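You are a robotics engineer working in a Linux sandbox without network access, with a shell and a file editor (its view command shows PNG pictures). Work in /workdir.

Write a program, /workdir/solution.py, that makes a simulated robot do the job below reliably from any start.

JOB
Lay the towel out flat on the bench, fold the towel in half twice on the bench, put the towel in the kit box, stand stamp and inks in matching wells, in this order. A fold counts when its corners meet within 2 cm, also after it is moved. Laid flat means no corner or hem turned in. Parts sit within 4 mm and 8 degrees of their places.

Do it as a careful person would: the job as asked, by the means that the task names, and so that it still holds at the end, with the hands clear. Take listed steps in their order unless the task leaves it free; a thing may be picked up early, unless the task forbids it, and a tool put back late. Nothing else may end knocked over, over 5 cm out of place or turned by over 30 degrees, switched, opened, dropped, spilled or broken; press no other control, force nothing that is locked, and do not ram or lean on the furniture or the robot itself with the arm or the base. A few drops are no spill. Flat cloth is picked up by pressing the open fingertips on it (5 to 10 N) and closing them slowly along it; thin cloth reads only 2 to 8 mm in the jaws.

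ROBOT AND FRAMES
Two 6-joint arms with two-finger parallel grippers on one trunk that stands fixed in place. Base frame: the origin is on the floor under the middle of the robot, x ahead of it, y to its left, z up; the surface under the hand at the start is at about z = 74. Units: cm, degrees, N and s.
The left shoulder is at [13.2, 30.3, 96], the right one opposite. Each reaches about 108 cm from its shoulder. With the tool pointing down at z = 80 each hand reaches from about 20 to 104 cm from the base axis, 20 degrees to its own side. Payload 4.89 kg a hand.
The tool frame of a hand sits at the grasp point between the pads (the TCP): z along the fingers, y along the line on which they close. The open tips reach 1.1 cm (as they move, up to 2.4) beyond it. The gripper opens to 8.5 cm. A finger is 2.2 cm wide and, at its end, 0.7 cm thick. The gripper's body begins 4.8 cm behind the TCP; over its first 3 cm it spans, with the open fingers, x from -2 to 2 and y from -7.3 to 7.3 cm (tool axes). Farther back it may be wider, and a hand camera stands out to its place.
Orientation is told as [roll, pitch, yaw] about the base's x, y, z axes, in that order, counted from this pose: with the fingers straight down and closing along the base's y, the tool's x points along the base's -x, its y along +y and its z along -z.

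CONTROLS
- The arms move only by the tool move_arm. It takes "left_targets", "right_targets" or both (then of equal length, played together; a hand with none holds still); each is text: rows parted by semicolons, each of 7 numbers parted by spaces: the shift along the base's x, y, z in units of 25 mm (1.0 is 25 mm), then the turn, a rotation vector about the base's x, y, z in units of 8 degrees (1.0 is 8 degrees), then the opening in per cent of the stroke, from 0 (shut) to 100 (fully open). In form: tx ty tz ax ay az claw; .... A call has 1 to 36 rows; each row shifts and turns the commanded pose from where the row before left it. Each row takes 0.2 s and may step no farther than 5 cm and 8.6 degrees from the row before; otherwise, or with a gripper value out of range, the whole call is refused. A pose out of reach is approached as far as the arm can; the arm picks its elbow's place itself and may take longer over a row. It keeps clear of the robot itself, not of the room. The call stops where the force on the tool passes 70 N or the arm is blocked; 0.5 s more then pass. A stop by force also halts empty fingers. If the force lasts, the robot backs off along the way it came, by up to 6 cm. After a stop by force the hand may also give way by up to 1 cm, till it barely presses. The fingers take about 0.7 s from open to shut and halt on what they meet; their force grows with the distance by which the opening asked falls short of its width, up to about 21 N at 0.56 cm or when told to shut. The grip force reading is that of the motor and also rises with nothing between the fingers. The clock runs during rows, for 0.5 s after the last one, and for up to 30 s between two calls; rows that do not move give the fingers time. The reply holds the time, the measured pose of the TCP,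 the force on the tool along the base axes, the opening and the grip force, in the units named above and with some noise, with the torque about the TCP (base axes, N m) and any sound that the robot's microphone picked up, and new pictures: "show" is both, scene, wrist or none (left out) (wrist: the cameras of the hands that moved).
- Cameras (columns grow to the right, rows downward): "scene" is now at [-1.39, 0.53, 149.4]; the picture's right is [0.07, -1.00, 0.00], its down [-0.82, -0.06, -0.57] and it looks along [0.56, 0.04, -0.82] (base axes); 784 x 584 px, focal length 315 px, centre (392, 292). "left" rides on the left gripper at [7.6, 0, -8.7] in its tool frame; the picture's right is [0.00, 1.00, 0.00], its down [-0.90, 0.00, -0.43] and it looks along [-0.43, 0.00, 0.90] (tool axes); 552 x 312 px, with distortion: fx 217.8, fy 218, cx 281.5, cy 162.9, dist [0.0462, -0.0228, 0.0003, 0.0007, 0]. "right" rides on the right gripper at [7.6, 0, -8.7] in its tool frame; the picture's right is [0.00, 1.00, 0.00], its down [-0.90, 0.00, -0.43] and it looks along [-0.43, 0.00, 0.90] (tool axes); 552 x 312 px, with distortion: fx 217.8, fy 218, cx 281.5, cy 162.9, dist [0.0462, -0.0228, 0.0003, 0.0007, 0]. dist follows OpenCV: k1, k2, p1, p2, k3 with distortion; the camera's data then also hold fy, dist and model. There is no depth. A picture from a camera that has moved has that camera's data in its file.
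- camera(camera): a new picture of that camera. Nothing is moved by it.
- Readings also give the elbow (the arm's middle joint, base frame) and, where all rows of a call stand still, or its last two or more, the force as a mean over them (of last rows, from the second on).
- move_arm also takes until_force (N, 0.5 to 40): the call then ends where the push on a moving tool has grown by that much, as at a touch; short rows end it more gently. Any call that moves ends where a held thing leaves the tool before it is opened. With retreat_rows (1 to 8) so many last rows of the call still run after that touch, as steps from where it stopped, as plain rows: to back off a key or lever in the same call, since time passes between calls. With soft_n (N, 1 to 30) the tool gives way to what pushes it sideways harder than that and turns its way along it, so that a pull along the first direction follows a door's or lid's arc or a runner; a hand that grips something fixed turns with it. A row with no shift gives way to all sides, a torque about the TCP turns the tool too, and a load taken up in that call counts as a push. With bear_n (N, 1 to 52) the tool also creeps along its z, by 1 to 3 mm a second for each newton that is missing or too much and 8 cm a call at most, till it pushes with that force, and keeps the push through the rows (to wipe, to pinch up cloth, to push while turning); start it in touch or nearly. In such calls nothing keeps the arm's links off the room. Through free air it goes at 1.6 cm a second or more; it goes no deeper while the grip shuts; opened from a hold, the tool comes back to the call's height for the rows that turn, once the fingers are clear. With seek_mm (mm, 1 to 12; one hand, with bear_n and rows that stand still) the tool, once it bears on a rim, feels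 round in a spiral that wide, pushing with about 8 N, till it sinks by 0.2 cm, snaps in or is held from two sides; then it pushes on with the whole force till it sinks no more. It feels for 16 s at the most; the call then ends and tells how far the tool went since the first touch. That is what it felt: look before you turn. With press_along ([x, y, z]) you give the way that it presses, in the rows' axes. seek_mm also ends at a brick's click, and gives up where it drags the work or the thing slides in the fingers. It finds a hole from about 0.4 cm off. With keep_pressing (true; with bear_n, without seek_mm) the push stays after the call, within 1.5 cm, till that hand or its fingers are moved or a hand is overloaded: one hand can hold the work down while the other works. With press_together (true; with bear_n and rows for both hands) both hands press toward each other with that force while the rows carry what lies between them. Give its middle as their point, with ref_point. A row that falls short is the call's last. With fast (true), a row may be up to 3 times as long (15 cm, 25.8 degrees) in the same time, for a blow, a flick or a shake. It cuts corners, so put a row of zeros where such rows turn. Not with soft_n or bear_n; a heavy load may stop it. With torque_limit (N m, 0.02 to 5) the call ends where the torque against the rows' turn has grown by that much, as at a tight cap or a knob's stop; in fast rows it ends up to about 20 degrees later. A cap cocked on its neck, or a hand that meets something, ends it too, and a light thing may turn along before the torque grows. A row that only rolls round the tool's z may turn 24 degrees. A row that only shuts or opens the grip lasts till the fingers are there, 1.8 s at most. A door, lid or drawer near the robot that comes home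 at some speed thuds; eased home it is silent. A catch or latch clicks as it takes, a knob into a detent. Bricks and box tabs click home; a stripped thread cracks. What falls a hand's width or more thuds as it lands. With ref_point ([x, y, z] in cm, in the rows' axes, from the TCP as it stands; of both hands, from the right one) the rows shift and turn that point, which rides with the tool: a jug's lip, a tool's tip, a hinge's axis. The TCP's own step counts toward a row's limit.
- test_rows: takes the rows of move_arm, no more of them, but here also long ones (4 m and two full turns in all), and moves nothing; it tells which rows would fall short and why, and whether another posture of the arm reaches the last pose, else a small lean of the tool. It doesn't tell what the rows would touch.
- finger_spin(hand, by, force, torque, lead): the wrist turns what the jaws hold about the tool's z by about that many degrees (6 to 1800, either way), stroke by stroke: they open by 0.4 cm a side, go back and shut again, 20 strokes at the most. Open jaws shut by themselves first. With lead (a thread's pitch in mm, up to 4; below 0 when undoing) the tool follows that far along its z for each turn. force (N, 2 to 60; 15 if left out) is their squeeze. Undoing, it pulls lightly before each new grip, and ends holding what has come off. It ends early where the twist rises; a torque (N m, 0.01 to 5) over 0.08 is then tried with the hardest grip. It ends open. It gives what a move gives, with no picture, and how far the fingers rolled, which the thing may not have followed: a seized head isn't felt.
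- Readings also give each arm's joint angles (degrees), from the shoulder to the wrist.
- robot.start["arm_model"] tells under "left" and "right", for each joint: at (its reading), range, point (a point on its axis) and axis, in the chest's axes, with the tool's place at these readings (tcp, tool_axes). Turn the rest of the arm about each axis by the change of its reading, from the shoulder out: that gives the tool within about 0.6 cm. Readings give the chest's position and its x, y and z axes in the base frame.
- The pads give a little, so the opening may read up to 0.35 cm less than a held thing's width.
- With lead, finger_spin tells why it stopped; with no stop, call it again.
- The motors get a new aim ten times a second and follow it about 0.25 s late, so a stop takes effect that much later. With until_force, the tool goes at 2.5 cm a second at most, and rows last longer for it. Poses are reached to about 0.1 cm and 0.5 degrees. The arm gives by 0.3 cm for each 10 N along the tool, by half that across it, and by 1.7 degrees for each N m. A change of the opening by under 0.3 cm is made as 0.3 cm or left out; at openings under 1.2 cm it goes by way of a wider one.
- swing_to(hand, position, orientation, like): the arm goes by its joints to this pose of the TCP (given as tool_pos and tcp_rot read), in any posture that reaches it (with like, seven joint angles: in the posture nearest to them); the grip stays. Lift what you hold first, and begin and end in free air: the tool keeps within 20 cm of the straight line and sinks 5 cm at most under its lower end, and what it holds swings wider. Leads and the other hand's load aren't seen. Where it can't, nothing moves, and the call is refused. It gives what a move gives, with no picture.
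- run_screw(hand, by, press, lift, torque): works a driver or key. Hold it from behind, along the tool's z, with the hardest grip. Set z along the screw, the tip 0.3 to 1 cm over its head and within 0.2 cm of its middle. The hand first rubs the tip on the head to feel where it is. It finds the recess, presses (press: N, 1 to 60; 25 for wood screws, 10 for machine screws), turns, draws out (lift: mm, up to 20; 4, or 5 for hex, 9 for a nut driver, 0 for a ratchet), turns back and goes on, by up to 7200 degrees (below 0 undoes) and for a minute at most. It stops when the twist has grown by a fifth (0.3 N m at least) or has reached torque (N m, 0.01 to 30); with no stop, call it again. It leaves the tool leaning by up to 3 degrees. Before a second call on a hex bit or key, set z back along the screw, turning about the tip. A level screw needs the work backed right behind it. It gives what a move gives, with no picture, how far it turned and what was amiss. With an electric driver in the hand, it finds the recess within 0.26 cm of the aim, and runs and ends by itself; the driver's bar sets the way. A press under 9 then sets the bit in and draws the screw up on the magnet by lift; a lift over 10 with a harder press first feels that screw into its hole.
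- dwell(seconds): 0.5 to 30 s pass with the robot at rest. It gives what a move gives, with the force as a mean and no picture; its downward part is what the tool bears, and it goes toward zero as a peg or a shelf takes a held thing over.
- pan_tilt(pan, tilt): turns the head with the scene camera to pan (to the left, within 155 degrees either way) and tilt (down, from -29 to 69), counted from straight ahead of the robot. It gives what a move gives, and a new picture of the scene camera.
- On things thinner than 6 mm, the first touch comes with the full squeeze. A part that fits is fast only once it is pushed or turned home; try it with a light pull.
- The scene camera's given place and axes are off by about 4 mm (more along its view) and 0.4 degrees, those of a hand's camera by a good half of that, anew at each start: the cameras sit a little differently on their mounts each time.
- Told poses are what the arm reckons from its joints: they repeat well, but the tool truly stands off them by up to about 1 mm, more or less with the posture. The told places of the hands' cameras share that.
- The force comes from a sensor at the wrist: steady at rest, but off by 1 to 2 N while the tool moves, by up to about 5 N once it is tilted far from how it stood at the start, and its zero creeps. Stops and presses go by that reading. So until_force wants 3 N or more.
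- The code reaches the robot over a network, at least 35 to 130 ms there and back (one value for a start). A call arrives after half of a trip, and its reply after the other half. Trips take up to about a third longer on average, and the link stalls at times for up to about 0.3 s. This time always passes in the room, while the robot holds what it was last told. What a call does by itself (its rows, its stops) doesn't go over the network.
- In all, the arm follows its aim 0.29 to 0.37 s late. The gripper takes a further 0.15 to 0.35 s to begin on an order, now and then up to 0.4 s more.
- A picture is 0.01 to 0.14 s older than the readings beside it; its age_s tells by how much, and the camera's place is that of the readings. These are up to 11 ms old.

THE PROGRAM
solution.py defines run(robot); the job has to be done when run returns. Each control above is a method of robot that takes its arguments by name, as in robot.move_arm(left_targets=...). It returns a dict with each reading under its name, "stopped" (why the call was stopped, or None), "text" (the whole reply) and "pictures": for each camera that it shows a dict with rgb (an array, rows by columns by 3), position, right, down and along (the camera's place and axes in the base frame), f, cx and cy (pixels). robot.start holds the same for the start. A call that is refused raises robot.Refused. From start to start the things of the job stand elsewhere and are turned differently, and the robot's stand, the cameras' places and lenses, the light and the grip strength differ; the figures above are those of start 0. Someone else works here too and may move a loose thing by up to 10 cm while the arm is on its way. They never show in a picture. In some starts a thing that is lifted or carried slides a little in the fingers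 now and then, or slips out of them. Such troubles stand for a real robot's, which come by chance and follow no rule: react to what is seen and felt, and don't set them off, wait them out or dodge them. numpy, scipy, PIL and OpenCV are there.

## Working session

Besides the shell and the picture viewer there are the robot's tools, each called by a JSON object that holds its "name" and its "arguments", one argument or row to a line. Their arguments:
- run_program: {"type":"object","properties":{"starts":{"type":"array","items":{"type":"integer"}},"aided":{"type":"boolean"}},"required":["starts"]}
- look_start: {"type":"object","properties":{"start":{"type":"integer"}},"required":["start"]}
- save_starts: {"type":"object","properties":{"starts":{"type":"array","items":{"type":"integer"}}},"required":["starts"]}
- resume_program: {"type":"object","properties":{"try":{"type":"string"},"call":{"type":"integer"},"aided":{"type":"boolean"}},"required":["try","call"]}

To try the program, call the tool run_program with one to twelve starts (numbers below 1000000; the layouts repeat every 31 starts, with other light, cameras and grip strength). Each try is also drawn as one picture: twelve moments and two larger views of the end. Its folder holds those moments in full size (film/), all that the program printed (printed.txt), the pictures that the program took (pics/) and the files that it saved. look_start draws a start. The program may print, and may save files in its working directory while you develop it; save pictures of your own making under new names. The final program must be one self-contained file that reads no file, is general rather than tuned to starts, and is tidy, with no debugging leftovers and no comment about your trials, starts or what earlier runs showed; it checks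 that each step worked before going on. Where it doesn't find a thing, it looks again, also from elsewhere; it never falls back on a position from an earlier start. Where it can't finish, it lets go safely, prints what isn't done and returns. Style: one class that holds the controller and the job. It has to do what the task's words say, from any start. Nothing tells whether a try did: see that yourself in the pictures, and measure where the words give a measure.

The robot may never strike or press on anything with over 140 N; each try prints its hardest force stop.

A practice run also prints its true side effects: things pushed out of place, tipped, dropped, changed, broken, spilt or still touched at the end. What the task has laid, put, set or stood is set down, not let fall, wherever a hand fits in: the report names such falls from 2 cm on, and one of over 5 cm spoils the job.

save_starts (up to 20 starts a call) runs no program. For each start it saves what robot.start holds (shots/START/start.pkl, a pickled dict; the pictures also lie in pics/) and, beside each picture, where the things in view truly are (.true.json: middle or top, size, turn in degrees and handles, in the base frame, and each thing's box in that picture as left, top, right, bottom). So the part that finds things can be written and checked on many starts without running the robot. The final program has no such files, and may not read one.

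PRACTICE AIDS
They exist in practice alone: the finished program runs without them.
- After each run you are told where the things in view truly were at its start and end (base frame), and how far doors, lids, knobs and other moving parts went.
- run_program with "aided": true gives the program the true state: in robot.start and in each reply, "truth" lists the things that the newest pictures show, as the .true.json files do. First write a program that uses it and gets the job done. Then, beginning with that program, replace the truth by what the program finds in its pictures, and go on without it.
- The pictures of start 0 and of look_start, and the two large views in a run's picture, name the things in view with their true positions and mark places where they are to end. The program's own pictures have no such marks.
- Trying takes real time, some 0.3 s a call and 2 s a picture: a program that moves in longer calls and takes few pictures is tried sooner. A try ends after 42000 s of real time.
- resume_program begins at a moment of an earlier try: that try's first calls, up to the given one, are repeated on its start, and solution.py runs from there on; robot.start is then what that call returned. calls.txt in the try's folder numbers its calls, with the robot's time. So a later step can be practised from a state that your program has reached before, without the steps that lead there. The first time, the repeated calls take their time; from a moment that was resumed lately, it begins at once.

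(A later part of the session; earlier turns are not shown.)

```bash
cd /workdir && cat tmp/fk.sh dev/off.py; cat tmp/fk.py | head -50; grep -E "^(100|101|102|103) " runs/133_start109/log.txt | cut -c1-200; grep -E "^(12[5-9]|13[0-8]) |>> K|ERR" runs/133_start122/log.txt | cut -c1-190
```

```text
cd /workdir; dev/build.sh dev/harness.py dev/gaps.py dev/x.py && (OMP_NUM_THREADS=1 timeout 560 python3 tmp/fake.py $1 > tmp/f1.txt 2>&1 & OMP_NUM_THREADS=1 timeout 560 python3 tmp/fake.py $2 > tmp/f2.txt 2>&1; wait; cat tmp/f1.txt tmp/f2.txt | cut -c1-220)
import sys,pickle,numpy as np
sys.path.insert(0,'/workdir/dev')
from core import *
np.set_printoptions(precision=1,suppress=True,linewidth=200)
LAY={0:(67,15.5),1:(82,-29.5),2:(67,10.5),3:(82,-19.5),4:(87,-14.5),5:(97,-34.5),6:(87,-24.5),7:(77,-24.5),8:(67,-24.5),9:(92,-29.5),11:(62,-9.5),12:(62,10.5),15:(97,-24.5),16:(72,20.5),17:(102,-19.5),18:(72,15.5),22:(77,10.5),25:(82,-39.5),26:(72,-19.5),29:(87,-54.5)}
def job(s):
    st=pickle.load(open('/workdir/shots/%d/start.pkl'%s,'rb'))
    j=KitJob(SimpleNamespace(start=st)); b=np.array(LAY[s])+[.3,0]
    g=j.grid(ROOM,.5,74); P=g.points[...,:2]
    j.bench=SimpleNamespace(grid=g,back=np.array([1.,0]),depth=b[0]+41.5,inside=np.min([41.5,79]-abs(P-b),axis=2),clutter=np.linalg.norm(P-b-[-5.3,-58],axis=2)<14)
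    c=b+[-23.5,5]; j.box=SimpleNamespace(along=np.array([1.,0]),across=np.array([0,1.]),centre=c,bay=c+[0,3.3])
    j.parts={n:b+[-21+d,-18] for n,d in zip(INKS+('stamp',),(-12,-6,6,12,0))}
    j.mark_obstacles()
    import glob
    cs=[c for c in sorted(glob.glob('/workdir/runs/0[3-9]*_start%d/ctx00*.pkl'%s))]
    cs=[c for c in cs if hasattr(pickle.load(open(c,'rb'))['bench'],'depth')] if len(cs)<4 else cs
    if cs:
        d=pickle.load(open(cs[-1],'rb')); j.bench,j.box,j.parts=d['bench'],d['box'],d['parts']
    j.box_home=j.box.centre; j.bench.edges=[0,0,(np.array([-1.,0]),41.8-b[0])]; j.real=bool(cs); j.site=j.choose_site(); return j
import glob,json
from t5 import recs
_R={}
def replay(run,n,j=None):
    """the job as it was at camera call n of a run, and that picture"""
    R=_R.setdefault(run,None) or recs('/workdir/runs/'+run); _R[run]=R
    cams=[r for r in R if r[1] in('camera','pan_tilt')]; fs=sorted(glob.glob(f'/workdir/runs/{run}/pics/*.png'),key=lambda f:int(f.split('/')[-1].split('_')[0]))[-len(cams):]
    r,f=min(zip(cams,fs),key=lambda x:abs(x[0][0]-n+.1))
    if j is None:
        j=KitJob(SimpleNamespace(start=r[2])); cs=sorted(glob.glob(f'/workdir/runs/{run}/ctx*.pkl'))
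        vars(j).update(pickle.load(open(([c for c in cs if int(c.split('ctx')[1][:-4])<=n] or cs[:1])[-1],'rb')))
    j.state.update(r[2]); j.truth=r[3]; raw=json.load(open(f[:-3]+'json')); raw['rgb']=cv2.imread(f)[...,::-1]; j.file=f
    return j,j.prepared(f.split('_')[-1][:-4],raw)
def sheet(T,c):
    T=list(T); T+=[T[0]*0]*(-len(T)%c); cv2.imwrite('/workdir/tmp/a.png',np.vstack([np.hstack(T[i:i+c]) for i in range(0,len(T),c)]))
100 t245 r569 fly/swing_down/play  l[93.0,12.6,82.9,-118.8,8.7,-4.7] F[-1.5,0.2,-0.2] w0.23 r[72.4,-25.3,82.8,-118.8,-8.7,4.7] F[0.0,0.1,-0.4] w0.23 
101 t249 r594 swing_down/draw_down/carry  l[103.4,7.0,75.3,-118.6,26.5,-14.3] F[-1.7,1.2,2.6] w0.23 r[82.6,-31.0,75.1,-118.6,-26.4,14.5] F[-0.1,0.5,0.9] w0.23 
102 t251 r602 lift_and_lay/release_ridge/set_jaws  l[103.4,6.9,75.1,-118.6,26.5,-14.3] F[-1.3,1.2,1.9] w1.83 r[82.6,-31.0,75.1,-118.6,-26.4,14.5] F[-0.2,0.4,0.6] w1.83 
103 t254 r607 fold_lengthwise/lift_and_lay/release_ridge  l[102.1,14.4,84.4,-118.4,23.0,-11.3] F[-0.5,0.6,0.1] w1.83 r[84.0,-38.2,84.3,-118.7,-17.4,10.8] F[0.3,-0.4,0.3] w1.83 stopped in row 10 (right
125 t240 r448 take/close_up/travel  l[93.9,8.7,85.1,-56.5,11.2,-3.9] F[-0.2,-0.2,-0.1] w8.53 r[59.0,-29.6,84.7,-42.0,-0.1,-0.2] F[-0.3,0.0,-0.6] w8.53 
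126 t240 r449 spread/take/close_up left 
127 t240 r450 spread/take/close_up right 
128 t242 r451 pinch/touch_down/travel  l[94.3,11.0,76.8,-55.8,3.8,-8.6] F[0.3,-0.7,-0.3] w3.35 r[56.0,-26.6,76.8,-42.0,1.4,1.7] F[-0.2,-0.6,-0.1] w3.4 
129 t244 r454 pinch/touch_down/settle  l[94.3,11.0,74.1,-56.3,3.3,-8.7] F[-0.7,-0.2,1.4] w3.35 stopped in row 9 (left hand): the force on the tool changed by as much as was asked; the c
130 t246 r461 pinch/touch_down/settle  r[56.1,-26.5,74.0,-42.0,1.4,1.7] F[0.0,0.1,1.5] w3.4 stopped in row 9 (right hand): the force on the tool changed by as much as was asked; the 
131 t250 r477 take/pinch/stroke  l[93.0,10.0,74.3,-56.1,3.8,-8.7] F[1.4,1.5,8.4] w0.2 r[57.3,-25.4,74.1,-41.9,1.5,1.5] F[-0.9,-1.6,6.3] w0.25 
132 t252 r484 take/pinch/lift  l[92.9,9.9,75.2,-56.2,3.5,-8.7] F[0.1,-0.2,-0.6] w0.2 r[57.2,-25.3,75.3,-41.9,1.3,1.6] F[-0.1,-0.2,-1.4] w0.2 
133 t257 r508 lay_flat/spread/carry  l[66.1,19.3,112.4,-89.8,-0.0,0.2] F[0.0,-0.4,-0.4] w0.2 r[66.0,-29.4,112.3,89.9,-0.1,0.1] F[-0.4,0.5,-1.1] w0.2 
134 t263 r530 lay_flat/spread/tauten  l[66.1,29.1,112.4,-89.8,-0.0,0.1] F[0.0,-2.7,-0.4] w0.2 r[66.0,-29.3,112.3,89.8,-0.1,0.2] F[-0.6,2.4,-0.9] w0.2 
135 t266 r541 spread/fling/carry  l[69.6,16.5,106.2,-104.3,15.6,-5.4] F[0.0,-0.7,-0.4] w0.2 r[55.9,-38.5,106.2,76.2,0.0,-0.3] F[0.4,1.2,-0.4] w0.2 
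136 t269 r553 spread/fling/play  l[76.4,14.9,86.1,-104.3,15.6,-5.4] F[-0.6,-1.1,-0.4] w0.2 r[62.7,-40.1,86.2,76.2,0.0,-0.3] F[0.9,1.0,-0.4] w0.2 
137 t272 r566 lay_flat/spread/carry  l[59.6,19.3,75.0,-164.0,9.6,-33.9] F[-0.5,-2.0,-0.3] w0.2 r[46.9,-36.5,77.5,135.9,3.3,-1.1] F[13.9,-7.7,58.6] w0.2 
138 t273 r570 lay_flat/put_down  l[59.6,19.2,76.1,-163.9,9.5,-33.8] F[-0.8,-2.2,0.4] w0.2 r[46.9,-36.6,77.5,136.2,4.1,-1.3] F[-1.6,2.9,7.3] w0.2 stopped in row 3 (right hand): the force on t
>> K f1.see 224 [[0.2,-0.7,0.5],[0.1,-0.7,0.2]] | 0.7/0.9 | top 1.0 w 8.53 1.75
>> K f1.see 236 [[0.2,-0.7,0.5],[0.1,-0.8,0.2]] | 0.8/0.9 | top 1.0 w 8.53 8.53
>> K f2.start 237 len  0.4 -0.4  0.4 -0.3 out -0.1 -0.0  0.0 -0.2 at 23.5 17.8 z  0.2  0.0  0.0  0.5 | 47.8/47.8 | top 1.0 w 8.53 8.53
>> K f2.pin 259 len  0.2 -0.4  0.4 -0.6 out  0.4  0.0 -0.0  0.5 at 17.1 18.8 z -1.0 -1.7 -1.6 -0.6 | 34.8/34.8 | top 5.6 w 0.35 0.55
>> K f2.hang 261 len -2.2 -0.5  0.5 -1.5 out  2.6 -0.2  0.2  1.1 at 18.5 17.8 | 2.8/3.6 | top 25.3 w 0.35 0.45
>> K f2.see 266 len -1.8 -0.3  0.3 -1.4 out  2.0 -0.2  0.1  0.8 at 18.0 18.0 z  0.0  0.1  0.5  0.7 | 2.8/2.9 | top 3.7 w 8.53 5.05
>> K bx.pin 277 len -1.5 -0.3  0.3 -1.3 out  2.4 -0.1  0.1  1.0 at 18.3 14.9 z  0.0  0.1  0.5  0.7 | 2.9/2.9 | top 3.7 w 0.65 0.95
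>> K bx.hang 279 len -1.1  0.0  0.0 -2.1 out  2.8 -0.0  0.0  1.5 at 19.6 14.5 | 3.0/3.2 | top 25.7 w 0.6 0.95
>> K bx.see 286 len -0.4  0.0 -0.0 -2.2 out  2.5  0.2 -0.2  1.3 at 17.9 14.1 z  0.9  0.6  0.5  0.7 | 2.7/2.7 | top 3.3 w 5.05 8.53cat: tmp/fk.py: No such file or directory
```

```bash
cd /workdir && cat tmp/fake.py dev/ed.py; cat > tmp/be.py <<'E'
import sys; sys.path.insert(0,'/workdir/dev')
from off import *
N={OVER_BRINK:'brink',OVER_WALL:'wall',WITH_SWING:'swing'}
for s in map(int,sys.argv[1:]):
    j=job(s); c=j.crease_at(j.site.centre,j.site.angle,34.4,47.3,1); F=j.holds_on(c); print(s,'site',j.site.centre,j.site.angle,[round(j.strain(f),1) for f in F])
    for b in j.berths_for(c)[:9]:
        P=list(j.flights(c,b,F,60)); p=min(P,key=lambda p:p.cost,default=None); q=j.easiest_lift(j.crease_after(p or SimpleNamespace(crease=c,berth=b)),40,False)
        print('  ',N[b.profile],b.end,round(b.heading),'t%.1f'%b.trouble,p and 'c%.1f'%p.cost,q and (N.get(q.berth.profile),q.berth.end,round(q.berth.heading),'c%.1f'%q.cost))
E
cat src/*.py > dev/core.py; (OMP_NUM_THREADS=1 python3 tmp/be.py 16 18 > tmp/f1.txt & OMP_NUM_THREADS=1 python3 tmp/be.py 22 0 > tmp/f2.txt; wait; cat tmp/f1.txt tmp/f2.txt)
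```

```text
# smoke test of the motion code with a kinematic stand-in for the robot
import sys; sys.path.insert(0,'dev')
from off import *
def shp(j,c,u,L,W):
    v=j.leftward(u); K=[c+a*L/2*u+b*W/2*v for a,b in((1,1),(-1,1),(-1,-1),(1,-1))]
    o=j.evened(np.vstack([np.linspace(K[i],K[(i+1)%4],200)[:-1] for i in range(4)])); g=j.grid_around(c,40,1,74)
    return SimpleNamespace(outline=o,centre=c,area=L*W,cut=np.zeros(len(o),bool),pictures=[],grid=g,weave=np.ones((80,80),complex))
def fake(s):
    j=job(s); j.T=0; j.slack=2; j.low=99; j.W=0.19; j.least={2:.2,4:.25}; j.bites2=(3.4,); j.bites4=(4.,)
    def call(control,**k):
        n=0; R={h:np.array([r.split() for r in k[h+'_targets'].split(';')],float) for h in HANDS if h+'_targets' in k}
        for h,r in R.items():
            assert len(r)<=36 and np.linalg.norm(r[:,:3],axis=1).max()<=(6 if 'fast' in k else 2) and np.linalg.norm(r[:,3:6],axis=1).max()<=8.6/8*(3 if 'fast' in k else 1),(len(r),r); n=len(r)
        for i in range(n):
            for h,r in R.items():
                j.state[h+'_tool_pos']=j.state[h+'_tool_pos']+2.5*r[i,:3]*(0.7 if 'until_force' in k else 1)
                j.state[h+'_tcp_rot']=(Rotation.from_rotvec(8*r[i,3:6],degrees=True)*Rotation.from_euler('xyz',j.state[h+'_tcp_rot'],degrees=True)).as_euler('xyz',degrees=True)
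                j.state[h+'_grip_width']=max(r[i,6]*.085,.45)
            rb=j.room_between({h:j.pose(h) for h in HANDS})
            if rb<min(j.low-3,0.5): import traceback; print([f.name for f in traceback.extract_stack()][-7:-2],round(rb,1),j.pose("left"),j.pose("right"))
            j.low=min(j.low,rb)
        j.T+=n*.2+.5; j.state['stopped']=None; return {'stopped':None}
    j.call=call; j.picture=lambda c:None; j.find_box=lambda:None
    j.silhouette=lambda *a:j.shape
    j.towel_near=j.site.centre; j.park(*HANDS)
    return j
if __name__=='__main__':
  import time
  I=lambda v:str(np.round(v).astype(int).tolist()).replace(' ','')
  for s in map(int,sys.argv[1:]):
    j=fake(s); j.shape=shp(j,j.on_site(0,0),j.site.left,47.3,34.4); o=[]
    j.W=.6; j.holding=lambda:[h for h in HANDS if j.opening[h]==0]; pl=j.plan_lift
    def plan(c):
        t=time.time(); p=pl(c)
        for q in [p]:
            H=q.holds; o.append('| '+{5:'brink',4:'wall',3:'swing'}[len(q.berth.profile)]+'%s c%.1f s%d%d %ds '%(I([*q.berth.end,q.berth.heading]),q.cost,q.sense,q.crease.sense,time.time()-t)+I([H[0][h].lean for h in HANDS])+I([H[-1][h].tilt for h in HANDS]))
        return p
    j.plan_lift=plan; t=time.time()
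    def find(d=52):
        a=47.3 if d>40 else 23.65
        j.shape=shp(j,j.towel_near+np.random.randn(2)*.6,j.toward(j.hd+90*(a>30)+np.random.randn()*(1 if a>30 else 4)),a,17.2); j.look_at(j.towel_near,d); return j.shape
    fly=j.fly
    def fl(p): j.hd=p.berth.heading; fly(p)
    j.find_towel=find; j.fly=fl
    try:
        c=j.fold_lengthwise(j.shape); st=dict(j.state)
        for c.sense in (1,):
            j.state=dict(st); j.box_towel(j.fold_across(c))
    except RuntimeError as e: o.append(str(e)[4:40]*('hangs' not in str(e)))
    print(s,I(j.site.centre),round(j.T),round(time.time()-t),round(j.low,1),*o,flush=True)
def sub(f,a,b):
    f='/workdir/src/'+f if '/' not in f else f
    s=open(f).read(); assert s.count(a)==1,(f,a,s.count(a)); open(f,'w').write(s.replace(a,b))
def method(f,name,new):
    import re
    f='/workdir/src/'+f; s=open(f).read()
    m=re.search(r'(    @staticmethod\n)?    def '+name+r'\(.*?\n(?=\n    (def |@|# ---)|\n*\Z)',s,re.S); assert m,name
    rest=s[m.end():]
    open(f,'w').write(s[:m.start()]+(new.strip('\n')+'\n'+rest if new else rest[1:]))
16 site [87.  7.] 0.0 [0.0, 0.0, 0.0, 0.0]
   swing [72.   4.5] -180 t4.8 c5.4 ('brink', array([ 51.6, -12. ]), 0, 'c8.0')
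   swing [70.5  3. ] 165 t7.0 c7.5 None
   swing [94.5  1.5] 0 t7.1 c9.8 None
   swing [93. -3.] -15 t7.3 c10.1 None
   swing [93.  -4.5] -30 t9.3 c12.9 ('brink', array([ 51.6, -12. ]), 0, 'c10.4')
   swing [96.   4.5] 15 t10.2 c13.4 None
   swing [72.  -1.5] -165 t10.7 None ('brink', array([ 51.6, -12. ]), 0, 'c6.3')
   swing [91.5 -3. ] 60 t12.1 None None
   swing [ 79.5 -24. ] -120 t17.7 None None
18 site [87.  4.] 0.0 [0.0, 0.0, 0.0, 0.0]
   swing [72.  -1.5] -180 t5.2 c5.7 None
   brink [ 48.4 -40. ] 0 t5.7 c8.0 ('swing', array([ 75. , -16.5]), 15, 'c10.1')
   swing [96.  -1.5] 0 t7.8 c11.0 None
   swing [72.  -7.5] -165 t9.0 c10.0 None
   swing [96. -3.] -15 t9.1 c12.3 None
   swing [72.  3.] 165 t9.2 c10.0 None
   swing [96.   1.5] 15 t9.7 c12.9 None
   swing [ 91.5 -15. ] -30 t13.4 c17.0 ('swing', array([ 52.5, -22.5]), 195, 'c7.9')
   swing [75. 24.] 150 t19.0 c20.9 None
22 site [90. -1.] 0.0 [0.0, 0.0, 0.0, 0.0]
   brink [ 53.4 -40. ] 0 t2.5 c4.5 ('brink', array([ 56.6, -24. ]), 0, 'c8.4')
   swing [73.5  1.5] -180 t6.3 c7.2 ('brink', array([ 56.6, -24. ]), 0, 'c12.2')
   swing [97.5  1.5] 0 t10.0 c13.3 None
0 site [83.  1.] 0.0 [0.0, 0.0, 0.0, 0.0]
   swing [69.   1.5] -180 t4.0 c4.3 ('wall', array([79.7, 23.8]), 0, 'c5.8')
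   swing [93.   1.5] 0 t5.3 c8.0 None
   swing [67.5  0. ] 165 t5.4 c5.8 ('wall', array([79.7, 23.8]), 0, 'c8.4')
   swing [69.  -4.5] -165 t5.5 c6.0 None
   swing [91.5 -6. ] -15 t5.7 c8.4 ('wall', array([79.7, 23.8]), 0, 'c8.9')
   swing [93.  3.] 15 t5.9 c8.7 ('wall', array([79.7, 23.8]), 0, 'c11.1')
   swing [ 88.5 -13.5] -30 t7.0 c10.3 ('wall', array([79.7, 23.8]), 0, 'c4.7')
   swing [ 69. -27.] -150 t8.6 c10.1 None
   swing [ 67.5 -31.5] -135 t8.8 c9.6 None
```

```bash
cd /workdir && sed -n 1,75p src/30_survey.py; python3 - <<'E'
import sys; sys.path.insert(0,'dev')
from ed import *
sub('00_head.py',"CREASE_BITES = {1: 2.3, 2: 5.5, 4: 6.3} ","CREASE_BITES = {1: 2.3, 2: 2.2, 4: 6.3} ")
sub('00_head.py',"GRIP_INSET = 2.2                # of a pinch from the end of a crease\n","""GRIP_INSET = 2.2                # of a pinch from the end of a crease
HEM_INSET = 0.7                 # the same where the fingers have to catch two loose hems
UNDERLAP = {1: 0.4, 2: -0.8, 4: 0.0}    # by how much the lower half is made longer than the upper
""")
E
cat > tmp/be2.py <<'E'
import sys; sys.path.insert(0,'/workdir/dev')
from off import *
N={OVER_BRINK:'brink',OVER_WALL:'wall',WITH_SWING:'swing'}
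for s in map(int,sys.argv[1:]):
    j=job(s); c=j.crease_at(j.site.centre,j.site.angle,34.4,47.3,1); b=[b for b in j.berths_for(c) if b.profile is WITH_SWING][0]
    c=j.crease_after(SimpleNamespace(crease=c,berth=b)); c.span+=1.5; c.middle+=.75*j.toward(c.heading+90); F=j.holds_on(c); print(s,c.middle,c.heading,[(round(j.strain(f),1),[(round(g.offset),g.turn,g.lean) for g in f.values()]) for f in F])
    for b in j.berths_for(c)[:7]:
        o=[]
        for sense in(1,-1):
            turn=j.wrap(b.heading-c.heading+90*(1-sense)); L=j.flight(c,b,turn)
            for f in F:
                H=[f]
                while H[-1] and len(H)<=len(L):
                    O={h:list(j.leanings(h,g,L[len(H)-1])) for h,g in H[-1].items()}; H.append(j.cheapest(O,1.))
                o.append('ok%.1f'%(sum(map(j.strain,H[1:]))/3) if H[-1] else '%d/%d%s'%(len(H)-1,len(L),''.join(h[0] for h in O if not O[h])))
        print('  ',N[b.profile],b.end,round(b.heading),'t%.1f'%b.trouble,*o)
E
cat src/*.py > dev/core.py; (OMP_NUM_THREADS=1 python3 tmp/be2.py 16 18 > tmp/f1.txt & OMP_NUM_THREADS=1 python3 tmp/be2.py 22 0 > tmp/f2.txt; wait; cat tmp/f1.txt tmp/f2.txt)
```

```text
    # ------------------------------------------------------------------ the bench

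    def survey(self):
        self.bench = self.map_room()
        self.towel_near = self.bench.towel
        self.find_kit(self.bench.kit)
        self.box_home = self.box.centre
        self.mark_obstacles()
        self.site = self.choose_site()

    def map_room(self):
        """Map the bench with all cameras, from more places until it shows the towel and the kit."""
        pictures = {camera: [self.picture(camera)] for camera in (*HANDS, "scene")}
        for ahead, spread, pan in ((60.0, 0.0, 25.0), (66.0, 12.0, -25.0), (52.0, -8.0, 50.0)):
            places = {hand: (ahead, self.robot.start[hand + "_tool_pos"][1] + 6) for hand in HANDS}
            places["left"] += np.array([0, spread])
            self.travel({hand: self.at(places[hand], BENCH_Z + 42, -70 * SIDE[hand])
                         for hand in HANDS}, opening=STROKE)
            reply = self.call("pan_tilt", pan=pan, tilt=48.0)
            pictures["scene"].append(self.prepared("scene", reply["pictures"]["scene"]))
            for hand in HANDS:
                pictures[hand].append(self.picture(hand))
                self.calibrate(hand, pictures[hand])
            bench = self.map_bench(sum(pictures.values(), []))
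            if bench.towel is not None and bench.kit is not None:
                return bench
        raise RuntimeError("the towel or the kit is nowhere to be seen")

    def map_bench(self, pictures):
        """Join pictures into a top view: the bench top, the towel, the kit and other things."""
        grid = self.grid(ROOM, 0.5, BENCH_Z)
        seen, cold, vivid, inked = (np.zeros(grid.points.shape[:2]) for _ in range(4))
        for picture in pictures:
            rgb, valid = self.sample(picture, grid.points)
            rgb = cv2.GaussianBlur(rgb, (0, 0), 0.7)
            warmth = self.warmth(rgb)
            seen += valid
            cold += valid & (warmth < WOOD_WARMTH - 0.18)
            vivid += valid & (warmth > WOOD_WARMTH + 0.35)
            inked += valid & (np.maximum(self.ink_strength(rgb, "red"),
                                         self.ink_strength(rgb, "green")) > 0)
        wooden = self.largest(self.tidied((seen > 0) & (cold <= 0.25 * seen), 7))
        edges = self.edges_of(grid, wooden)
        inside = self.within(grid, edges)
        heap = self.largest(self.tidied((inside > 1.5) & (cold > 0.6 * seen), 2))
        kit = (inked > 0) & (inside > 1.5)
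        return SimpleNamespace(
            grid=grid, edges=edges, inside=inside, back=edges[0][0], depth=edges[0][1],
            clutter=self.tidied((vivid > 0.5 * seen) & (inside > 1.5), 2),
            towel=grid.points[heap][:, :2].mean(axis=0) if heap.sum() > 250 else None,
            kit=np.median(grid.points[kit][:, :2], axis=0) if kit.sum() > 40 else None)

    def edges_of(self, grid, wooden):
        """Outward way and distance of each edge of the wooden top, the far one first."""
        if not wooden.any():
            raise RuntimeError("the bench is nowhere to be seen")
        points = grid.points[..., :2]
        rim = points[wooden & ~ndimage.binary_erosion(wooden)]
        rim = rim[(rim[:, 0] < ROOM[1] - 2) & (rim[:, 1] > ROOM[2] + 2)]

        def crowding(angle):
            counts = [np.bincount((rim @ self.toward(angle + turn) + 300).astype(int))
                      for turn in (0, 90)]
            return sum((count ** 2).sum() for count in counts)

        angle, edges = max(np.arange(-45, 45, 0.5), key=crowding), []
        for turn in (0, 90, 180, 270):
            way = self.toward(angle + turn)
            counts, bins = np.histogram(points[wooden] @ way, np.arange(-200.25, 200, 0.5))
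            counts = ndimage.uniform_filter1d(counts.astype(float), 3)
            edge = bins[1:][counts > 0.3 * np.percentile(counts[counts > 1], 75)].max()
            edges.append((way, edge + 1.2 * min(way[0], 0)))
        return edges

    @staticmethod
16 [79.   4.5] -90.0 [(1.1, [(7, -90, 0), (-7, -90, 21)]), (1.1, [(7, -90, 0), (-7, 90, 21)]), (2.1, [(-7, -90, 28), (7, -90, 7)])]
   brink [ 55. -12.] 0 t2.5 3/11r ok0.9 3/11r 2/11l 2/11l 4/11l
   swing [82.5 12. ] 75 t6.9 3/12r ok2.8 2/12r 7/7l 7/7l 7/7l
   swing [ 79.5 -16.5] -90 t7.0 ok3.6 ok2.3 ok2.9 2/13l 2/13l 2/13l
   swing [79.5 16.5] -270 t7.0 2/13l 2/13l 3/13l ok3.1 ok2.2 ok3.2
   swing [ 43.5 -12. ] -180 t7.1 2/9l 2/9l 4/9l 3/9r ok0.5 3/9r
   swing [ 84.  -10.5] -75 t7.1 6/6r ok1.3 6/6r 2/12l 2/12l 2/12l
   swing [ 43.5 -18. ] -165 t7.2 2/8l 2/8l 4/8l 3/9r ok0.3 2/9r
18 [79.  -1.5] -90.0 []
   swing [ 46.5 -24. ] -165 t6.9
   swing [ 79.5 -15. ] 15 t7.1
   swing [ 84.  -10.5] -75 t7.2
   swing [84.   7.5] 75 t7.2
   swing [ 43.5 -21. ] -180 t7.2
   swing [85.5  0. ] 60 t7.3
   swing [79.5 16.5] -270 t7.4
22 [80.5  1.5] -90.0 [(1.1, [(7, -90, 0), (-7, -90, 21)]), (1.1, [(7, -90, 0), (-7, 90, 21)]), (2.0, [(7, 90, 0), (-7, 90, 28)]), (2.1, [(-7, -90, 28), (7, -90, 7)]), (2.1, [(-7, 90, 28), (7, -90, 7)])]
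   brink [ 60. -23.] 0 t5.7 3/11r ok0.9 ok1.1 3/11r 3/11r 2/11l 2/11l 11/11r 5/11l 11/11l
   swing [ 43.5 -24. ] -180 t7.7 2/9l 2/9l 3/9l 4/9l ok0.7 2/9r ok0.9 ok0.9 2/9r 2/9r
   swing [ 49.5 -30. ] -165 t7.8 2/8l 2/8l 3/8l 4/8l ok0.6 2/9r ok0.7 ok0.7 2/9r 2/9r
   swing [ 81.  -16.5] -90 t7.9 ok4.0 ok4.0 ok1.9 6/6 ok3.3 2/13l 2/13l 7/13r 3/13l 10/13l
   swing [81.  16.5] -270 t7.9 2/13l 2/13l 8/13 3/13l 10/13l ok3.6 ok2.7 ok1.8 6/6 ok2.4
   swing [ 61.5 -21. ] 60 t8.0 2/11r ok1.7 7/11l 2/11r 2/11r 6/9l 6/9l 6/9l ok3.0 ok2.5
   swing [ 76.5 -22.5] 15 t8.0 2/9r ok0.7 ok0.7 2/9r 2/9r 3/8l 3/8l 8/8 7/8l ok0.3
0 [76.   1.5] -90.0 [(0.6, [(7, -90, -7), (-7, -90, 14)]), (0.6, [(7, -90, -7), (-7, 90, 14)]), (0.6, [(-7, -90, 14), (7, -90, -7)]), (0.6, [(-7, 90, 14), (7, -90, -7)]), (1.2, [(7, 90, -7), (-7, 90, 21)]), (1.2, [(-7, 90, 21), (7, 90, -7)])]
   wall [83.  23.8] 0 t3.5 4/11r ok0.9 2/11r 2/11r ok0.7 9/11 2/11l 2/11l 2/11l ok1.0 9/11r ok1.0
   swing [ 46.5 -21. ] -165 t6.5 2/8l 2/8l 3/8l ok0.5 3/8l ok0.7 2/9r ok0.5 2/9r 2/9r ok0.4 ok8.7
   swing [82.5  1.5] 60 t6.5 2/11r ok1.1 2/11r 2/11r 8/11l 7/11l 4/7l 4/7l 7/7l ok0.8 ok5.4 ok0.8
   swing [81. -9.] -75 t6.5 6/6r ok1.1 6/6r 6/6r ok1.0 ok2.9 2/12l 2/12l 2/12l ok1.5 7/12r 8/12r
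   swing [81.   7.5] 75 t6.6 2/12r ok1.5 2/12r 2/12r 8/12l 7/12l 7/7l 7/7l 7/7l ok1.1 ok3.7 ok1.1
   swing [ 66.  -25.5] -120 t6.6 2/6l 2/6l 3/6l ok0.9 3/6l ok0.9 2/11r ok1.0 2/11r 2/11r ok4.8 3/11r
   swing [ 46.5 -18. ] -180 t6.6 2/9l 2/9l 3/9l ok0.5 3/9l ok0.8 2/9r ok0.7 2/9r 2/9r ok0.8 ok6.7
```

```bash
cd /workdir && cat src/55_smooth.py; sed -n 75,84p src/30_survey.py; python3 - <<'E'
import sys,glob,pickle; sys.path.insert(0,'dev')
from off import *
from st import states
seen=set(); o=[]
for d in sorted(glob.glob('runs/1[0-3]*_start*'))[::-1]:
    s=int(d.split('start')[1]); c=sorted(glob.glob(d+'/ctx0[01]*.pkl'))
    if s in seen or not c: continue
    try: b=pickle.load(open(c[0],'rb'))['bench']; t=states(d); t=t[max(t)][1]['bench_top']['top']
    except Exception as e: continue
    seen.add(s); (w,e)=b.edges[2]; f=b.edges[0]; o.append((s%31,s,round(float((e-w[1]*10)/w[0]-t[0]),1),round(KitJob.heading(-w),1),round(float(f[1]-t[0]),1)))
print(*sorted(o))
E
```

```text
    # ------------------------------------------------------------------ smoothing

    def smooth_out(self, shape, tolerance):
        """Sweep out turned edges while that helps.  Gives the outline, and whether it is flat."""
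        if not self.well_placed(shape) and self.slide(shape):
            shape = self.find_towel()
        totals = [np.inf, np.inf]
        while True:
            shape = self.scan(shape)
            if not self.lies_open(shape):
                return shape, False
            flaws = [flaw for flaw in self.flaws_of(shape) if flaw.size > 0.75]
            flat = all(flaw.size < tolerance for flaw in flaws)
            totals.append(sum(flaw.size for flaw in flaws))
            if not flaws or totals[-1] > 0.8 * totals[-2 if flat else -3]:
                return shape, flat
            self.iron(flaws)

    def square_up(self, shape):
        """Stretch the shorter diagonal of a towel that is pulled askew.  Gives its new outline."""
        for _ in range(3):
            corners = self.box_round(shape).corners
            short, long = sorted((corners[[0, 2]], corners[[1, 3]]), key=lambda ends: self.gap(*ends))
            skew, way = self.gap(*long) - self.gap(*short), self.unit(short[0] - short[1])
            if skew < 0.6 or not any(
                    self.shove({hand: end + SIDE[hand] * np.outer([-inset, 0.4 + 0.35 * skew - inset], way)
                                for hand, end in zip(HANDS, short)}, rows=5) for inset in (4.5, 8, 12)):
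                break
            shape = self.scan(shape)
        return shape

    def well_placed(self, shape):
        """Whether an open towel lies clear on the bench, with room for the hands at its corners."""
        room = min(self.clearance(shape.outline).min(), self.on_bench(shape.outline).min() - 1)
        return self.gap(shape.centre, self.site.centre) < 1.5 or (
            room > 1.0 and all(self.plan_pair(pair, -side) for side, pair in self.corners_of(shape).items()))

    def flaws_of(self, shape):
        """Where an open towel's corners and sides should end, which way, and how much they lack."""
        box = self.box_round(shape)
        lacks = np.maximum(np.tile([TOWEL_SHORT, TOWEL_LONG], 2) - box.sides - 0.6, 0)
        for i, (corner, size) in enumerate(zip(box.corners, box.missing)):
            along = self.unit(box.corners[i - 3] - corner)
            out = -self.leftward(along)
            crease = shape.outline[np.linalg.norm(shape.outline - corner, axis=1) < 1.1 * size + 0.1]
            yield SimpleNamespace(point=corner, size=size,
                                  out=self.unit(corner - crease.mean(axis=0) + 0.3 * (out - along)))
            way, notch = ((shape.outline - corner) @ np.column_stack([along, -out])).T
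            lack = np.interp(way, [0, box.sides[i]], [lacks[i - 1], lacks[i - 3]])
            ends = np.linspace(5, box.sides[i] - 5, 3 + i % 2)
            for first, last in zip(ends, ends[1:]):
                own = (way > first) & (way < last) & (notch < 12)
                worst = np.argmax(np.where(own, notch - 0.05 * abs(way - (first + last) / 2), -np.inf))
                yield SimpleNamespace(point=corner + way[worst] * along + lack[worst] * out, out=out,
                                      size=0.7 * (notch[worst] + lack[worst]))

    def pressings(self, hand, points):
        """The ways for the shut fingertips to go from point to point on the bench without turning."""
        now, heading = self.pose(hand)[3], self.heading(points[1] - points[0])
        lean = 1.05 * max((self.leaned(hand, self.at(point, BENCH_Z + 2, 0.0))[4:6] for point in points),
                          key=np.linalg.norm)
        for turn in (-90, 90, 0, 180):
            pose = self.unwound(hand, self.at(points[0], BENCH_Z, heading + turn, lean))
            pose[2] += abs(self.turn_of(pose).as_matrix()[2, :2]) @ FINGERTIP_HALVES
            last = self.shifted(pose, points[1] - points[0])
            if all(self.comfortable(hand, end, 0.4) and self.headroom(end, 0.0) > 0.6
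                   for end in (pose, last)):
                yield SimpleNamespace(pose=pose, last=last,
                                      cost=(turn % 180 == 0) + abs(pose[3] - now) / 300)

    def iron(self, flaws):
        """Share flaws out between the hands, and work on two at a time where there is room."""
        queues = {hand: [] for hand in HANDS}
        for flaw in flaws:
            leftish = (flaw.point - self.site.centre) @ self.site.left > 0
            for hand in HANDS if leftish else HANDS[::-1]:
                stands = list(self.ironing_stands(hand, flaw))
                if stands:
                    queues[hand].append(stands)
                    break
        while any(queues.values()):
            options = {hand: queue[0] for hand, queue in queues.items() if queue}
            stands = self.cheapest(options, STROKE) or self.cheapest(dict([options.popitem()]), STROKE)
            self.iron_at(stands)
            for hand in stands:
                queues[hand].pop(0)

    def ironing_stands(self, hand, flaw):
        """The poses in which a hand's wide open fingers straddle a turned edge."""
        crease, behind = flaw.point - flaw.size * flaw.out, max(3.7 - flaw.size, flaw.size - 1.2)
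        for swing in (0, 20, -20, 38, -38):
            out = self.toward(self.heading(flaw.out) + swing)
            for pose in self.stances(hand, crease - behind * out, out, 0.0, 6.0):
                cost = abs(swing) + np.hypot(*pose[4:6]) + abs(pose[3] - self.pose(hand)[3]) / 30
                yield SimpleNamespace(pose=pose, out=out, cost=cost, flaw=flaw)

    def iron_at(self, stands):
        """Pin the cloth with one finger, and sweep it outward with the other."""
        roll = self.roll_over(-HOVER, 1.2)
        self.touch_down({hand: stand.pose - [*3.0 * stand.out, 0, 0, *roll * stand.out]
                         for hand, stand in stands.items()}, dict.fromkeys(stands, 1.2))
        self.stroke({hand: stand.out for hand, stand in stands.items()}, 7.2, 5, (1, 8, 4), -HOVER)
        self.lift(stands, 7, step=1.5, opening=STROKE)

    def slide(self, shape):
        """Press on both ends of the open towel and slide it onto the site.  False if it can't."""
        corners = self.box_round(shape).corners
        middle, left = corners.mean(axis=0), self.unit([1, 1, -1, -1] @ corners)
        leading = np.sign((self.site.centre - middle) @ self.site.ahead)
        for lead, half in product((9 * leading, 0, -9 * leading), (18, 13)):
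            if self.shove({hand: [middle - lead * self.leftward(left) + SIDE[hand] * half * left,
                                  self.on_site(lead, SIDE[hand] * half)] for hand in HANDS}):
                self.laid = [self.on_site(*np.array([-self.leftward(left), left]) @ (place - middle))
                             for place in self.laid]
                self.towel_near = self.site.centre
                return True
        return False

    def shove(self, tracks, rows=13):
        """Press shut fingertips on the cloth and slide them from point to point, if the arms can."""
        stands = self.cheapest({hand: list(self.pressings(hand, track)) for hand, track in tracks.items()}, 0.0)
        if stands:
            self.travel({hand: self.raised(stand.pose, 0.9) for hand, stand in stands.items()},
                        over=BENCH_Z + 8, opening=0.0)
            self.play({hand: self.pose(hand) + np.outer([0, 1, 1], stand.last - stand.pose)
                       for hand, stand in stands.items()}, [4, rows, 1], bear_n=4, press_along=[0, 0, -1])
            self.lift(stands, 7)
        return bool(stands)
    @staticmethod
    def within(grid, edges):
        """How far each cell of the map is from the nearest edge of the bench, or from the robot."""
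        return np.min([grid.points[..., 0] - ROOM[0] - 5,
                       *(edge - grid.points[..., :2] @ way for way, edge in edges)], axis=0)

    def round_things(self, picture, grid, ink, radius, hollow):
        """Middles of an ink's rings (hollow) or caps that a picture shows on a level plane."""
        rgb, valid = self.sample(picture, grid.points)
        strength = cv2.GaussianBlur(self.ink_strength(rgb, ink), (0, 0), 0.08 / grid.cell)
(0, 62, -41.8, -0.0, 42.5) (1, 94, -41.8, -0.0, 41.5) (1, 125, -41.3, -0.0, 42.0) (1, 156, -41.8, -0.0, 42.5) (1, 187, -41.3, -0.0, 40.5) (1, 218, -41.4, 0.5, 41.5) (2, 95, -42.3, -0.0, 43.5) (4, 97, -41.8, -0.0, 40.0) (5, 67, -43.3, -0.5, 38.0) (7, 100, -42.3, -0.0, 42.5) (7, 131, -41.8, -0.0, 41.5) (8, 70, -41.8, -0.5, 42.5) (9, 71, -41.8, -0.0, 40.5) (9, 133, -41.3, -0.0, 42.5) (9, 164, -41.8, -0.5, 42.5) (11, 11, -41.3, -0.0, 43.5) (11, 73, -41.3, -0.0, 42.5) (11, 104, -41.8, -0.0, 42.0) (12, 74, -42.0, 1.0, 42.0) (13, 106, -42.3, -0.0, 43.0) (13, 137, -41.8, -0.0, 42.5) (15, 108, -41.8, -0.0, 37.5) (16, 78, -42.5, 1.0, 41.5) (16, 109, -45.9, 0.5, 42.5) (17, 79, -41.8, -0.0, 32.5) (18, 111, -42.3, -0.5, 42.0) (22, 84, -42.3, -0.0, 42.5) (22, 115, -42.3, -0.0, 42.0) (25, 25, -41.8, -0.0, 42.5) (25, 87, -41.3, -0.0, 42.5) (26, 88, -41.3, -0.0, 43.5) (27, 120, -41.3, -0.0, 42.0) (27, 151, -41.8, -0.0, 41.5) (27, 182, -41.3, -0.0, 43.5) (27, 213, -41.9, 0.5, 42.0) (27, 244, -41.8, -0.0, 41.0) (29, 91, -42.3, -0.0, 44.5) (29, 122, -45.8, -0.0, 43.0)
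```

```bash
cd /workdir && ls runs/133_start122/pics | grep png | head -8 | tr '\n' ' '; python3 - <<'E'
import cv2,glob,numpy as np
T=[]
for r in('133_start122','133_start109'):
    fs=sorted(glob.glob(f'/workdir/runs/{r}/pics/*.png'))[:10]; print([f.split('/')[-1] for f in fs])
    T.append(np.hstack([cv2.resize(cv2.imread(f),(420,260)) for f in fs[6:9]]))
cv2.imwrite('/workdir/tmp/a.png',np.vstack(T))
E
```

```text
000_left.png 000_right.png 000_scene.png 001_left.png 002_right.png 003_scene.png 005_scene.png 006_left.png ['000_left.png', '000_right.png', '000_scene.png', '001_left.png', '002_right.png', '003_scene.png', '005_scene.png', '006_left.png', '007_right.png', '009_right.png']
['000_left.png', '000_right.png', '000_scene.png', '001_left.png', '002_right.png', '003_scene.png', '005_scene.png', '006_left.png', '007_right.png', '009_right.png']
```

View /workdir/tmp/a.png

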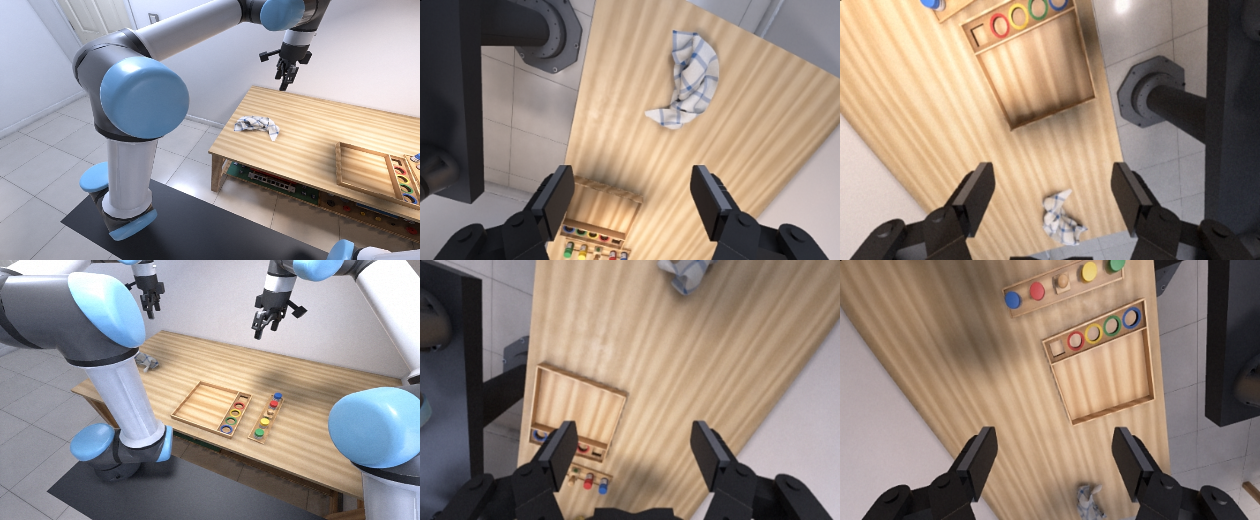

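```bash
cd /workdir && cp -r src src_bak_139 && python3 - <<'E'
import sys; sys.path.insert(0,'dev')
from ed import *
sub('30_survey.py',"        edges = self.edges_of(grid, wooden)\n","        edges = self.edges_of(grid, wooden)\n        edges[2] = self.brink_in(pictures, *edges[2])\n")
sub('30_survey.py',"    @staticmethod\n    def within(",'''    def brink_in(self, pictures, out, rough):
        """The bench's near edge, placed anew by the views that don't show its wooden front."""
        distances = rough + np.arange(-8, 4, 0.25)
        points = np.multiply.outer(distances, [out]) + np.outer(np.arange(-50, 51), self.leftward(out))
        steps = np.zeros(len(distances))
        for picture in pictures:
            if picture.position[0] > TRUNK_FRONT:
                rgb, valid = self.sample(picture, np.insert(points, 2, BENCH_Z, axis=2))
                steps += np.gradient(self.warmth(rgb), axis=0)[:, valid.all(axis=0)].sum(axis=1)
        return out, distances[ndimage.gaussian_filter1d(steps, 1.5).argmin()] if steps.any() else rough

    @staticmethod
    def within(''')
sub('50_towel_hold.py',"            paths[hand] = self.arc(self.pose(hand), last, ((0.89, 3.0), (1, 1.0)))\n","""            free = self.clearance(np.linspace(self.pose(hand), last, 12)[4:]).min() > 2.0
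            paths[hand] = self.arc(self.pose(hand), last, ((0.89, 3.0) if free else (1, 8.0), (1, 1.0)))
""")
sub('50_towel_hold.py',"self.move({hand: [self.shifted(pose, z=BENCH_Z + 3)] for hand, pose in poses.items()}, step=3.0)","""self.move({hand: [self.shifted(pose, z=max(self.ground(pose, 3.0), BENCH_Z) + 3)]
                       for hand, pose in poses.items()}, step=3.0)""")
sub('55_smooth.py',"0.4 + 0.35 * skew","0.45 + 0.4 * skew")
f='60_fold.py'
sub(f,"        return self.changed(self.crease_of(shape, crease.heading, 2), sense=np.sign(missing @ [1, -1, 1, -1]))\n",'''        return self.changed(self.second_crease(shape, crease.heading), sense=np.sign(missing @ [1, -1, 1, -1]))

    def second_crease(self, shape, heading):
        """The strip's middle line, out to the very hems: only there do fingertips reach the lower layer."""
        crease = self.crease_of(shape, heading, 2)
        way, out = self.toward(crease.heading), self.toward(crease.heading + 90)
        along, across = ((shape.outline - crease.middle) @ np.column_stack([way, out])).T
        more = np.median(across[(abs(along) < 3) & (across > 0)]) - HEM_INSET - crease.span / 2
        return self.changed(crease, middle=crease.middle + more / 2 * out, span=crease.span + more,
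                            sidestep=more / 2)
''')
sub(f,"self.lift_and_lay(crease, self.pinch_ruck)","self.lift_and_lay(crease, self.pinch_layers)")
method(f,'pinch_ruck','''
    def pinch_layers(self, poses, way):
        """Pinch up both layers of the strip, at the hems first."""
        for hand in sorted(HANDS, key=lambda hand: -poses[hand][:2] @ self.leftward(way)):
            self.pinch_ridge({hand: poses[hand]}, way)
''')
method(f,'to_height','')
method(f,'gather','')
method(f,'pinch_ridge','''
    def pinch_ridge(self, poses, _):
        """Press the open fingertips on the cloth and push it up between them."""
        self.go({hand: [self.shifted(pose, z=BENCH_Z + 2.5)] for hand, pose in poses.items()})
        self.settle(poses)
        self.stroke(dict.fromkeys(poses, np.zeros(2)), 0.0, RIDGE_FORCE, (4, 9, 3))
''')
sub(f,"        stands = {hand: grip.pose for hand, grip in plan.holds[0].items()}\n","""        way = self.toward(plan.crease.heading)
        for grip in plan.holds[0].values():
            grip.pose = self.shifted(grip.pose, -plan.sense * UNDERLAP[plan.crease.layers] / 2 * way)
        stands = {hand: grip.pose for hand, grip in plan.holds[0].items()}
""")
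sub(f,"        grasp(stands, self.toward(plan.crease.heading))\n","        grasp(stands, way)\n")
sub(f,"""                        0.5 * (92 - np.linalg.norm(again - arm.base[:2], axis=1))]
""","""                        0.5 * (92 - np.linalg.norm(again - arm.base[:2], axis=1)),
                        side_wall - (own + arm.base[:2]) @ right - 20]
""")
sub(f,"        bite = crease.depth - crease.drop\n","        bite, (right, side_wall) = crease.depth - crease.drop, self.bench.edges[3]\n")
sub(f,"""        best = trouble.argmin()
        if margins[0][best] > -2:
            yield SimpleNamespace(end=ends[best], heading=heading, floor=BENCH_Z, profile=profile,
                                  trouble=trouble[best])
""","""        for _ in range(3 if crease.layers == 1 else 1):
            best = trouble.argmin()
            if margins[0][best] > -2:
                yield SimpleNamespace(end=ends[best], heading=heading, floor=BENCH_Z, profile=profile,
                                      trouble=trouble[best])
            trouble[np.linalg.norm(ends - ends[best], axis=1) < 4] = np.inf
""")
sub(f,'"""The berth at the best of these ends, by its room over a run and its reach; if there is one."""','"""The berths at the best of these ends, by their room over a run and their reach."""')
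sub(f,"                    plan.cost += sequel.cost if sequel else 25.0\n","                    plan.cost += sequel.cost + self.narrowness(sequel.crease) if sequel else 25.0\n")
sub(f,"    def flights(self",'''    def narrowness(self, crease):
        """What speaks against a crease's place: a little off it, the hands might find no hold."""
        return sum(3.0 for way in self.toward(np.arange(0, 360, 90)).T
                   if not self.holds_on(self.changed(crease, middle=crease.middle + 2.5 * way)))

    def flights(self''')
E
cat src/*.py > dev/core.py && cat > tmp/br.py <<'E'
import sys; sys.path.insert(0,'/workdir/dev')
from off import *
for d in sorted(glob.glob('/workdir/runs/13[34]_*')):
    r=d.split('/')[-1]; j=None; P=[]
    for n in(1,2,3,5,6,7):
        j,p=replay(r,n,j); P.append(p)
    b=j.map_bench(P); w,e=b.edges[2]; print(r[9:],round(float((e-w[1]*10)/w[0]-j.truth['bench_top']['top'][0]),1),end='; ')
E
python3 tmp/br.py; sed -i "s/{5:'brink',4:'wall',3:'swing'}\[len(q.berth.profile)\]/{OVER_BRINK:'brink',OVER_WALL:'wall',WITH_SWING:'swing'}.get(q.berth.profile,'down')/" tmp/fake.py; echo; bash tmp/fk.sh "25 16 11 29 12" "22 18 17 0 5"
```

```text
100 -42.6; 104 -42.8; 106 -39.6; 108 -42.8; 109 -38.9; 111 -43.0; 115 -42.8; 120 -42.6; 122 -42.8; 94 -42.6; 95 -42.4; 97 -42.6; 125 -42.3; 131 -42.8; 133 -42.6; 137 -42.3; 151 -42.6; 156 -42.6; 164 -42.8; 182 -42.6; 187 -42.8; 213 -42.9; 218 -42.6; 244 -42.3; 
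Traceback (most recent call last):
  File "/workdir/tmp/fake.py", line 46, in <module>
    c=j.fold_lengthwise(j.shape); st=dict(j.state)
  File "/workdir/dev/core.py", line 1652, in fold_lengthwise
    plan = self.lift_and_lay(self.crease_of(shape, self.site.angle, 1), self.pinch_ridge)
  File "/workdir/dev/core.py", line 1723, in lift_and_lay
    plan = self.plan_lift(crease)
  File "/workdir/tmp/fake.py", line 34, in plan
    t=time.time(); p=pl(c)
                     ~~^^^
  File "/workdir/dev/core.py", line 1842, in plan_lift
    plan = self.easiest_lift(crease, 60.0, crease.layers < 4)
  File "/workdir/dev/core.py", line 1850, in easiest_lift
    for berth in self.berths_for(crease):
                 ~~~~~~~~~~~~~~~^^^^^^^^
  File "/workdir/dev/core.py", line 1733, in berths_for
    berths = [*self.berths_at_brink(crease), *self.berths_by_box(crease), *self.berths_on_bench(crease)]
             ^^^^^^^^^^^^^^^^^^^^^^^^^^^^^^^^^^^^^^^^^^^^^^^^^^^^^^^^^^^^^^^^^^^^^^^^^^^^^^^^^^^^^^^^^^^
  File "/workdir/dev/core.py", line 1772, in rated
    bite, (right, side_wall) = crease.depth - crease.drop, self.bench.edges[3]
                                                           ~~~~~~~~~~~~~~~~^^^
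IndexError: list index out of range
Traceback (most recent call last):
  File "/workdir/tmp/fake.py", line 46, in <module>
    c=j.fold_lengthwise(j.shape); st=dict(j.state)
  File "/workdir/dev/core.py", line 1652, in fold_lengthwise
    plan = self.lift_and_lay(self.crease_of(shape, self.site.angle, 1), self.pinch_ridge)
  File "/workdir/dev/core.py", line 1723, in lift_and_lay
    plan = self.plan_lift(crease)
  File "/workdir/tmp/fake.py", line 34, in plan
    t=time.time(); p=pl(c)
                     ~~^^^
  File "/workdir/dev/core.py", line 1842, in plan_lift
    plan = self.easiest_lift(crease, 60.0, crease.layers < 4)
  File "/workdir/dev/core.py", line 1850, in easiest_lift
    for berth in self.berths_for(crease):
                 ~~~~~~~~~~~~~~~^^^^^^^^
  File "/workdir/dev/core.py", line 1733, in berths_for
    berths = [*self.berths_at_brink(crease), *self.berths_by_box(crease), *self.berths_on_bench(crease)]
             ^^^^^^^^^^^^^^^^^^^^^^^^^^^^^^^^^^^^^^^^^^^^^^^^^^^^^^^^^^^^^^^^^^^^^^^^^^^^^^^^^^^^^^^^^^^
  File "/workdir/dev/core.py", line 1772, in rated
    bite, (right, side_wall) = crease.depth - crease.drop, self.bench.edges[3]
                                                           ~~~~~~~~~~~~~~~~^^^
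IndexError: list index out of range
```

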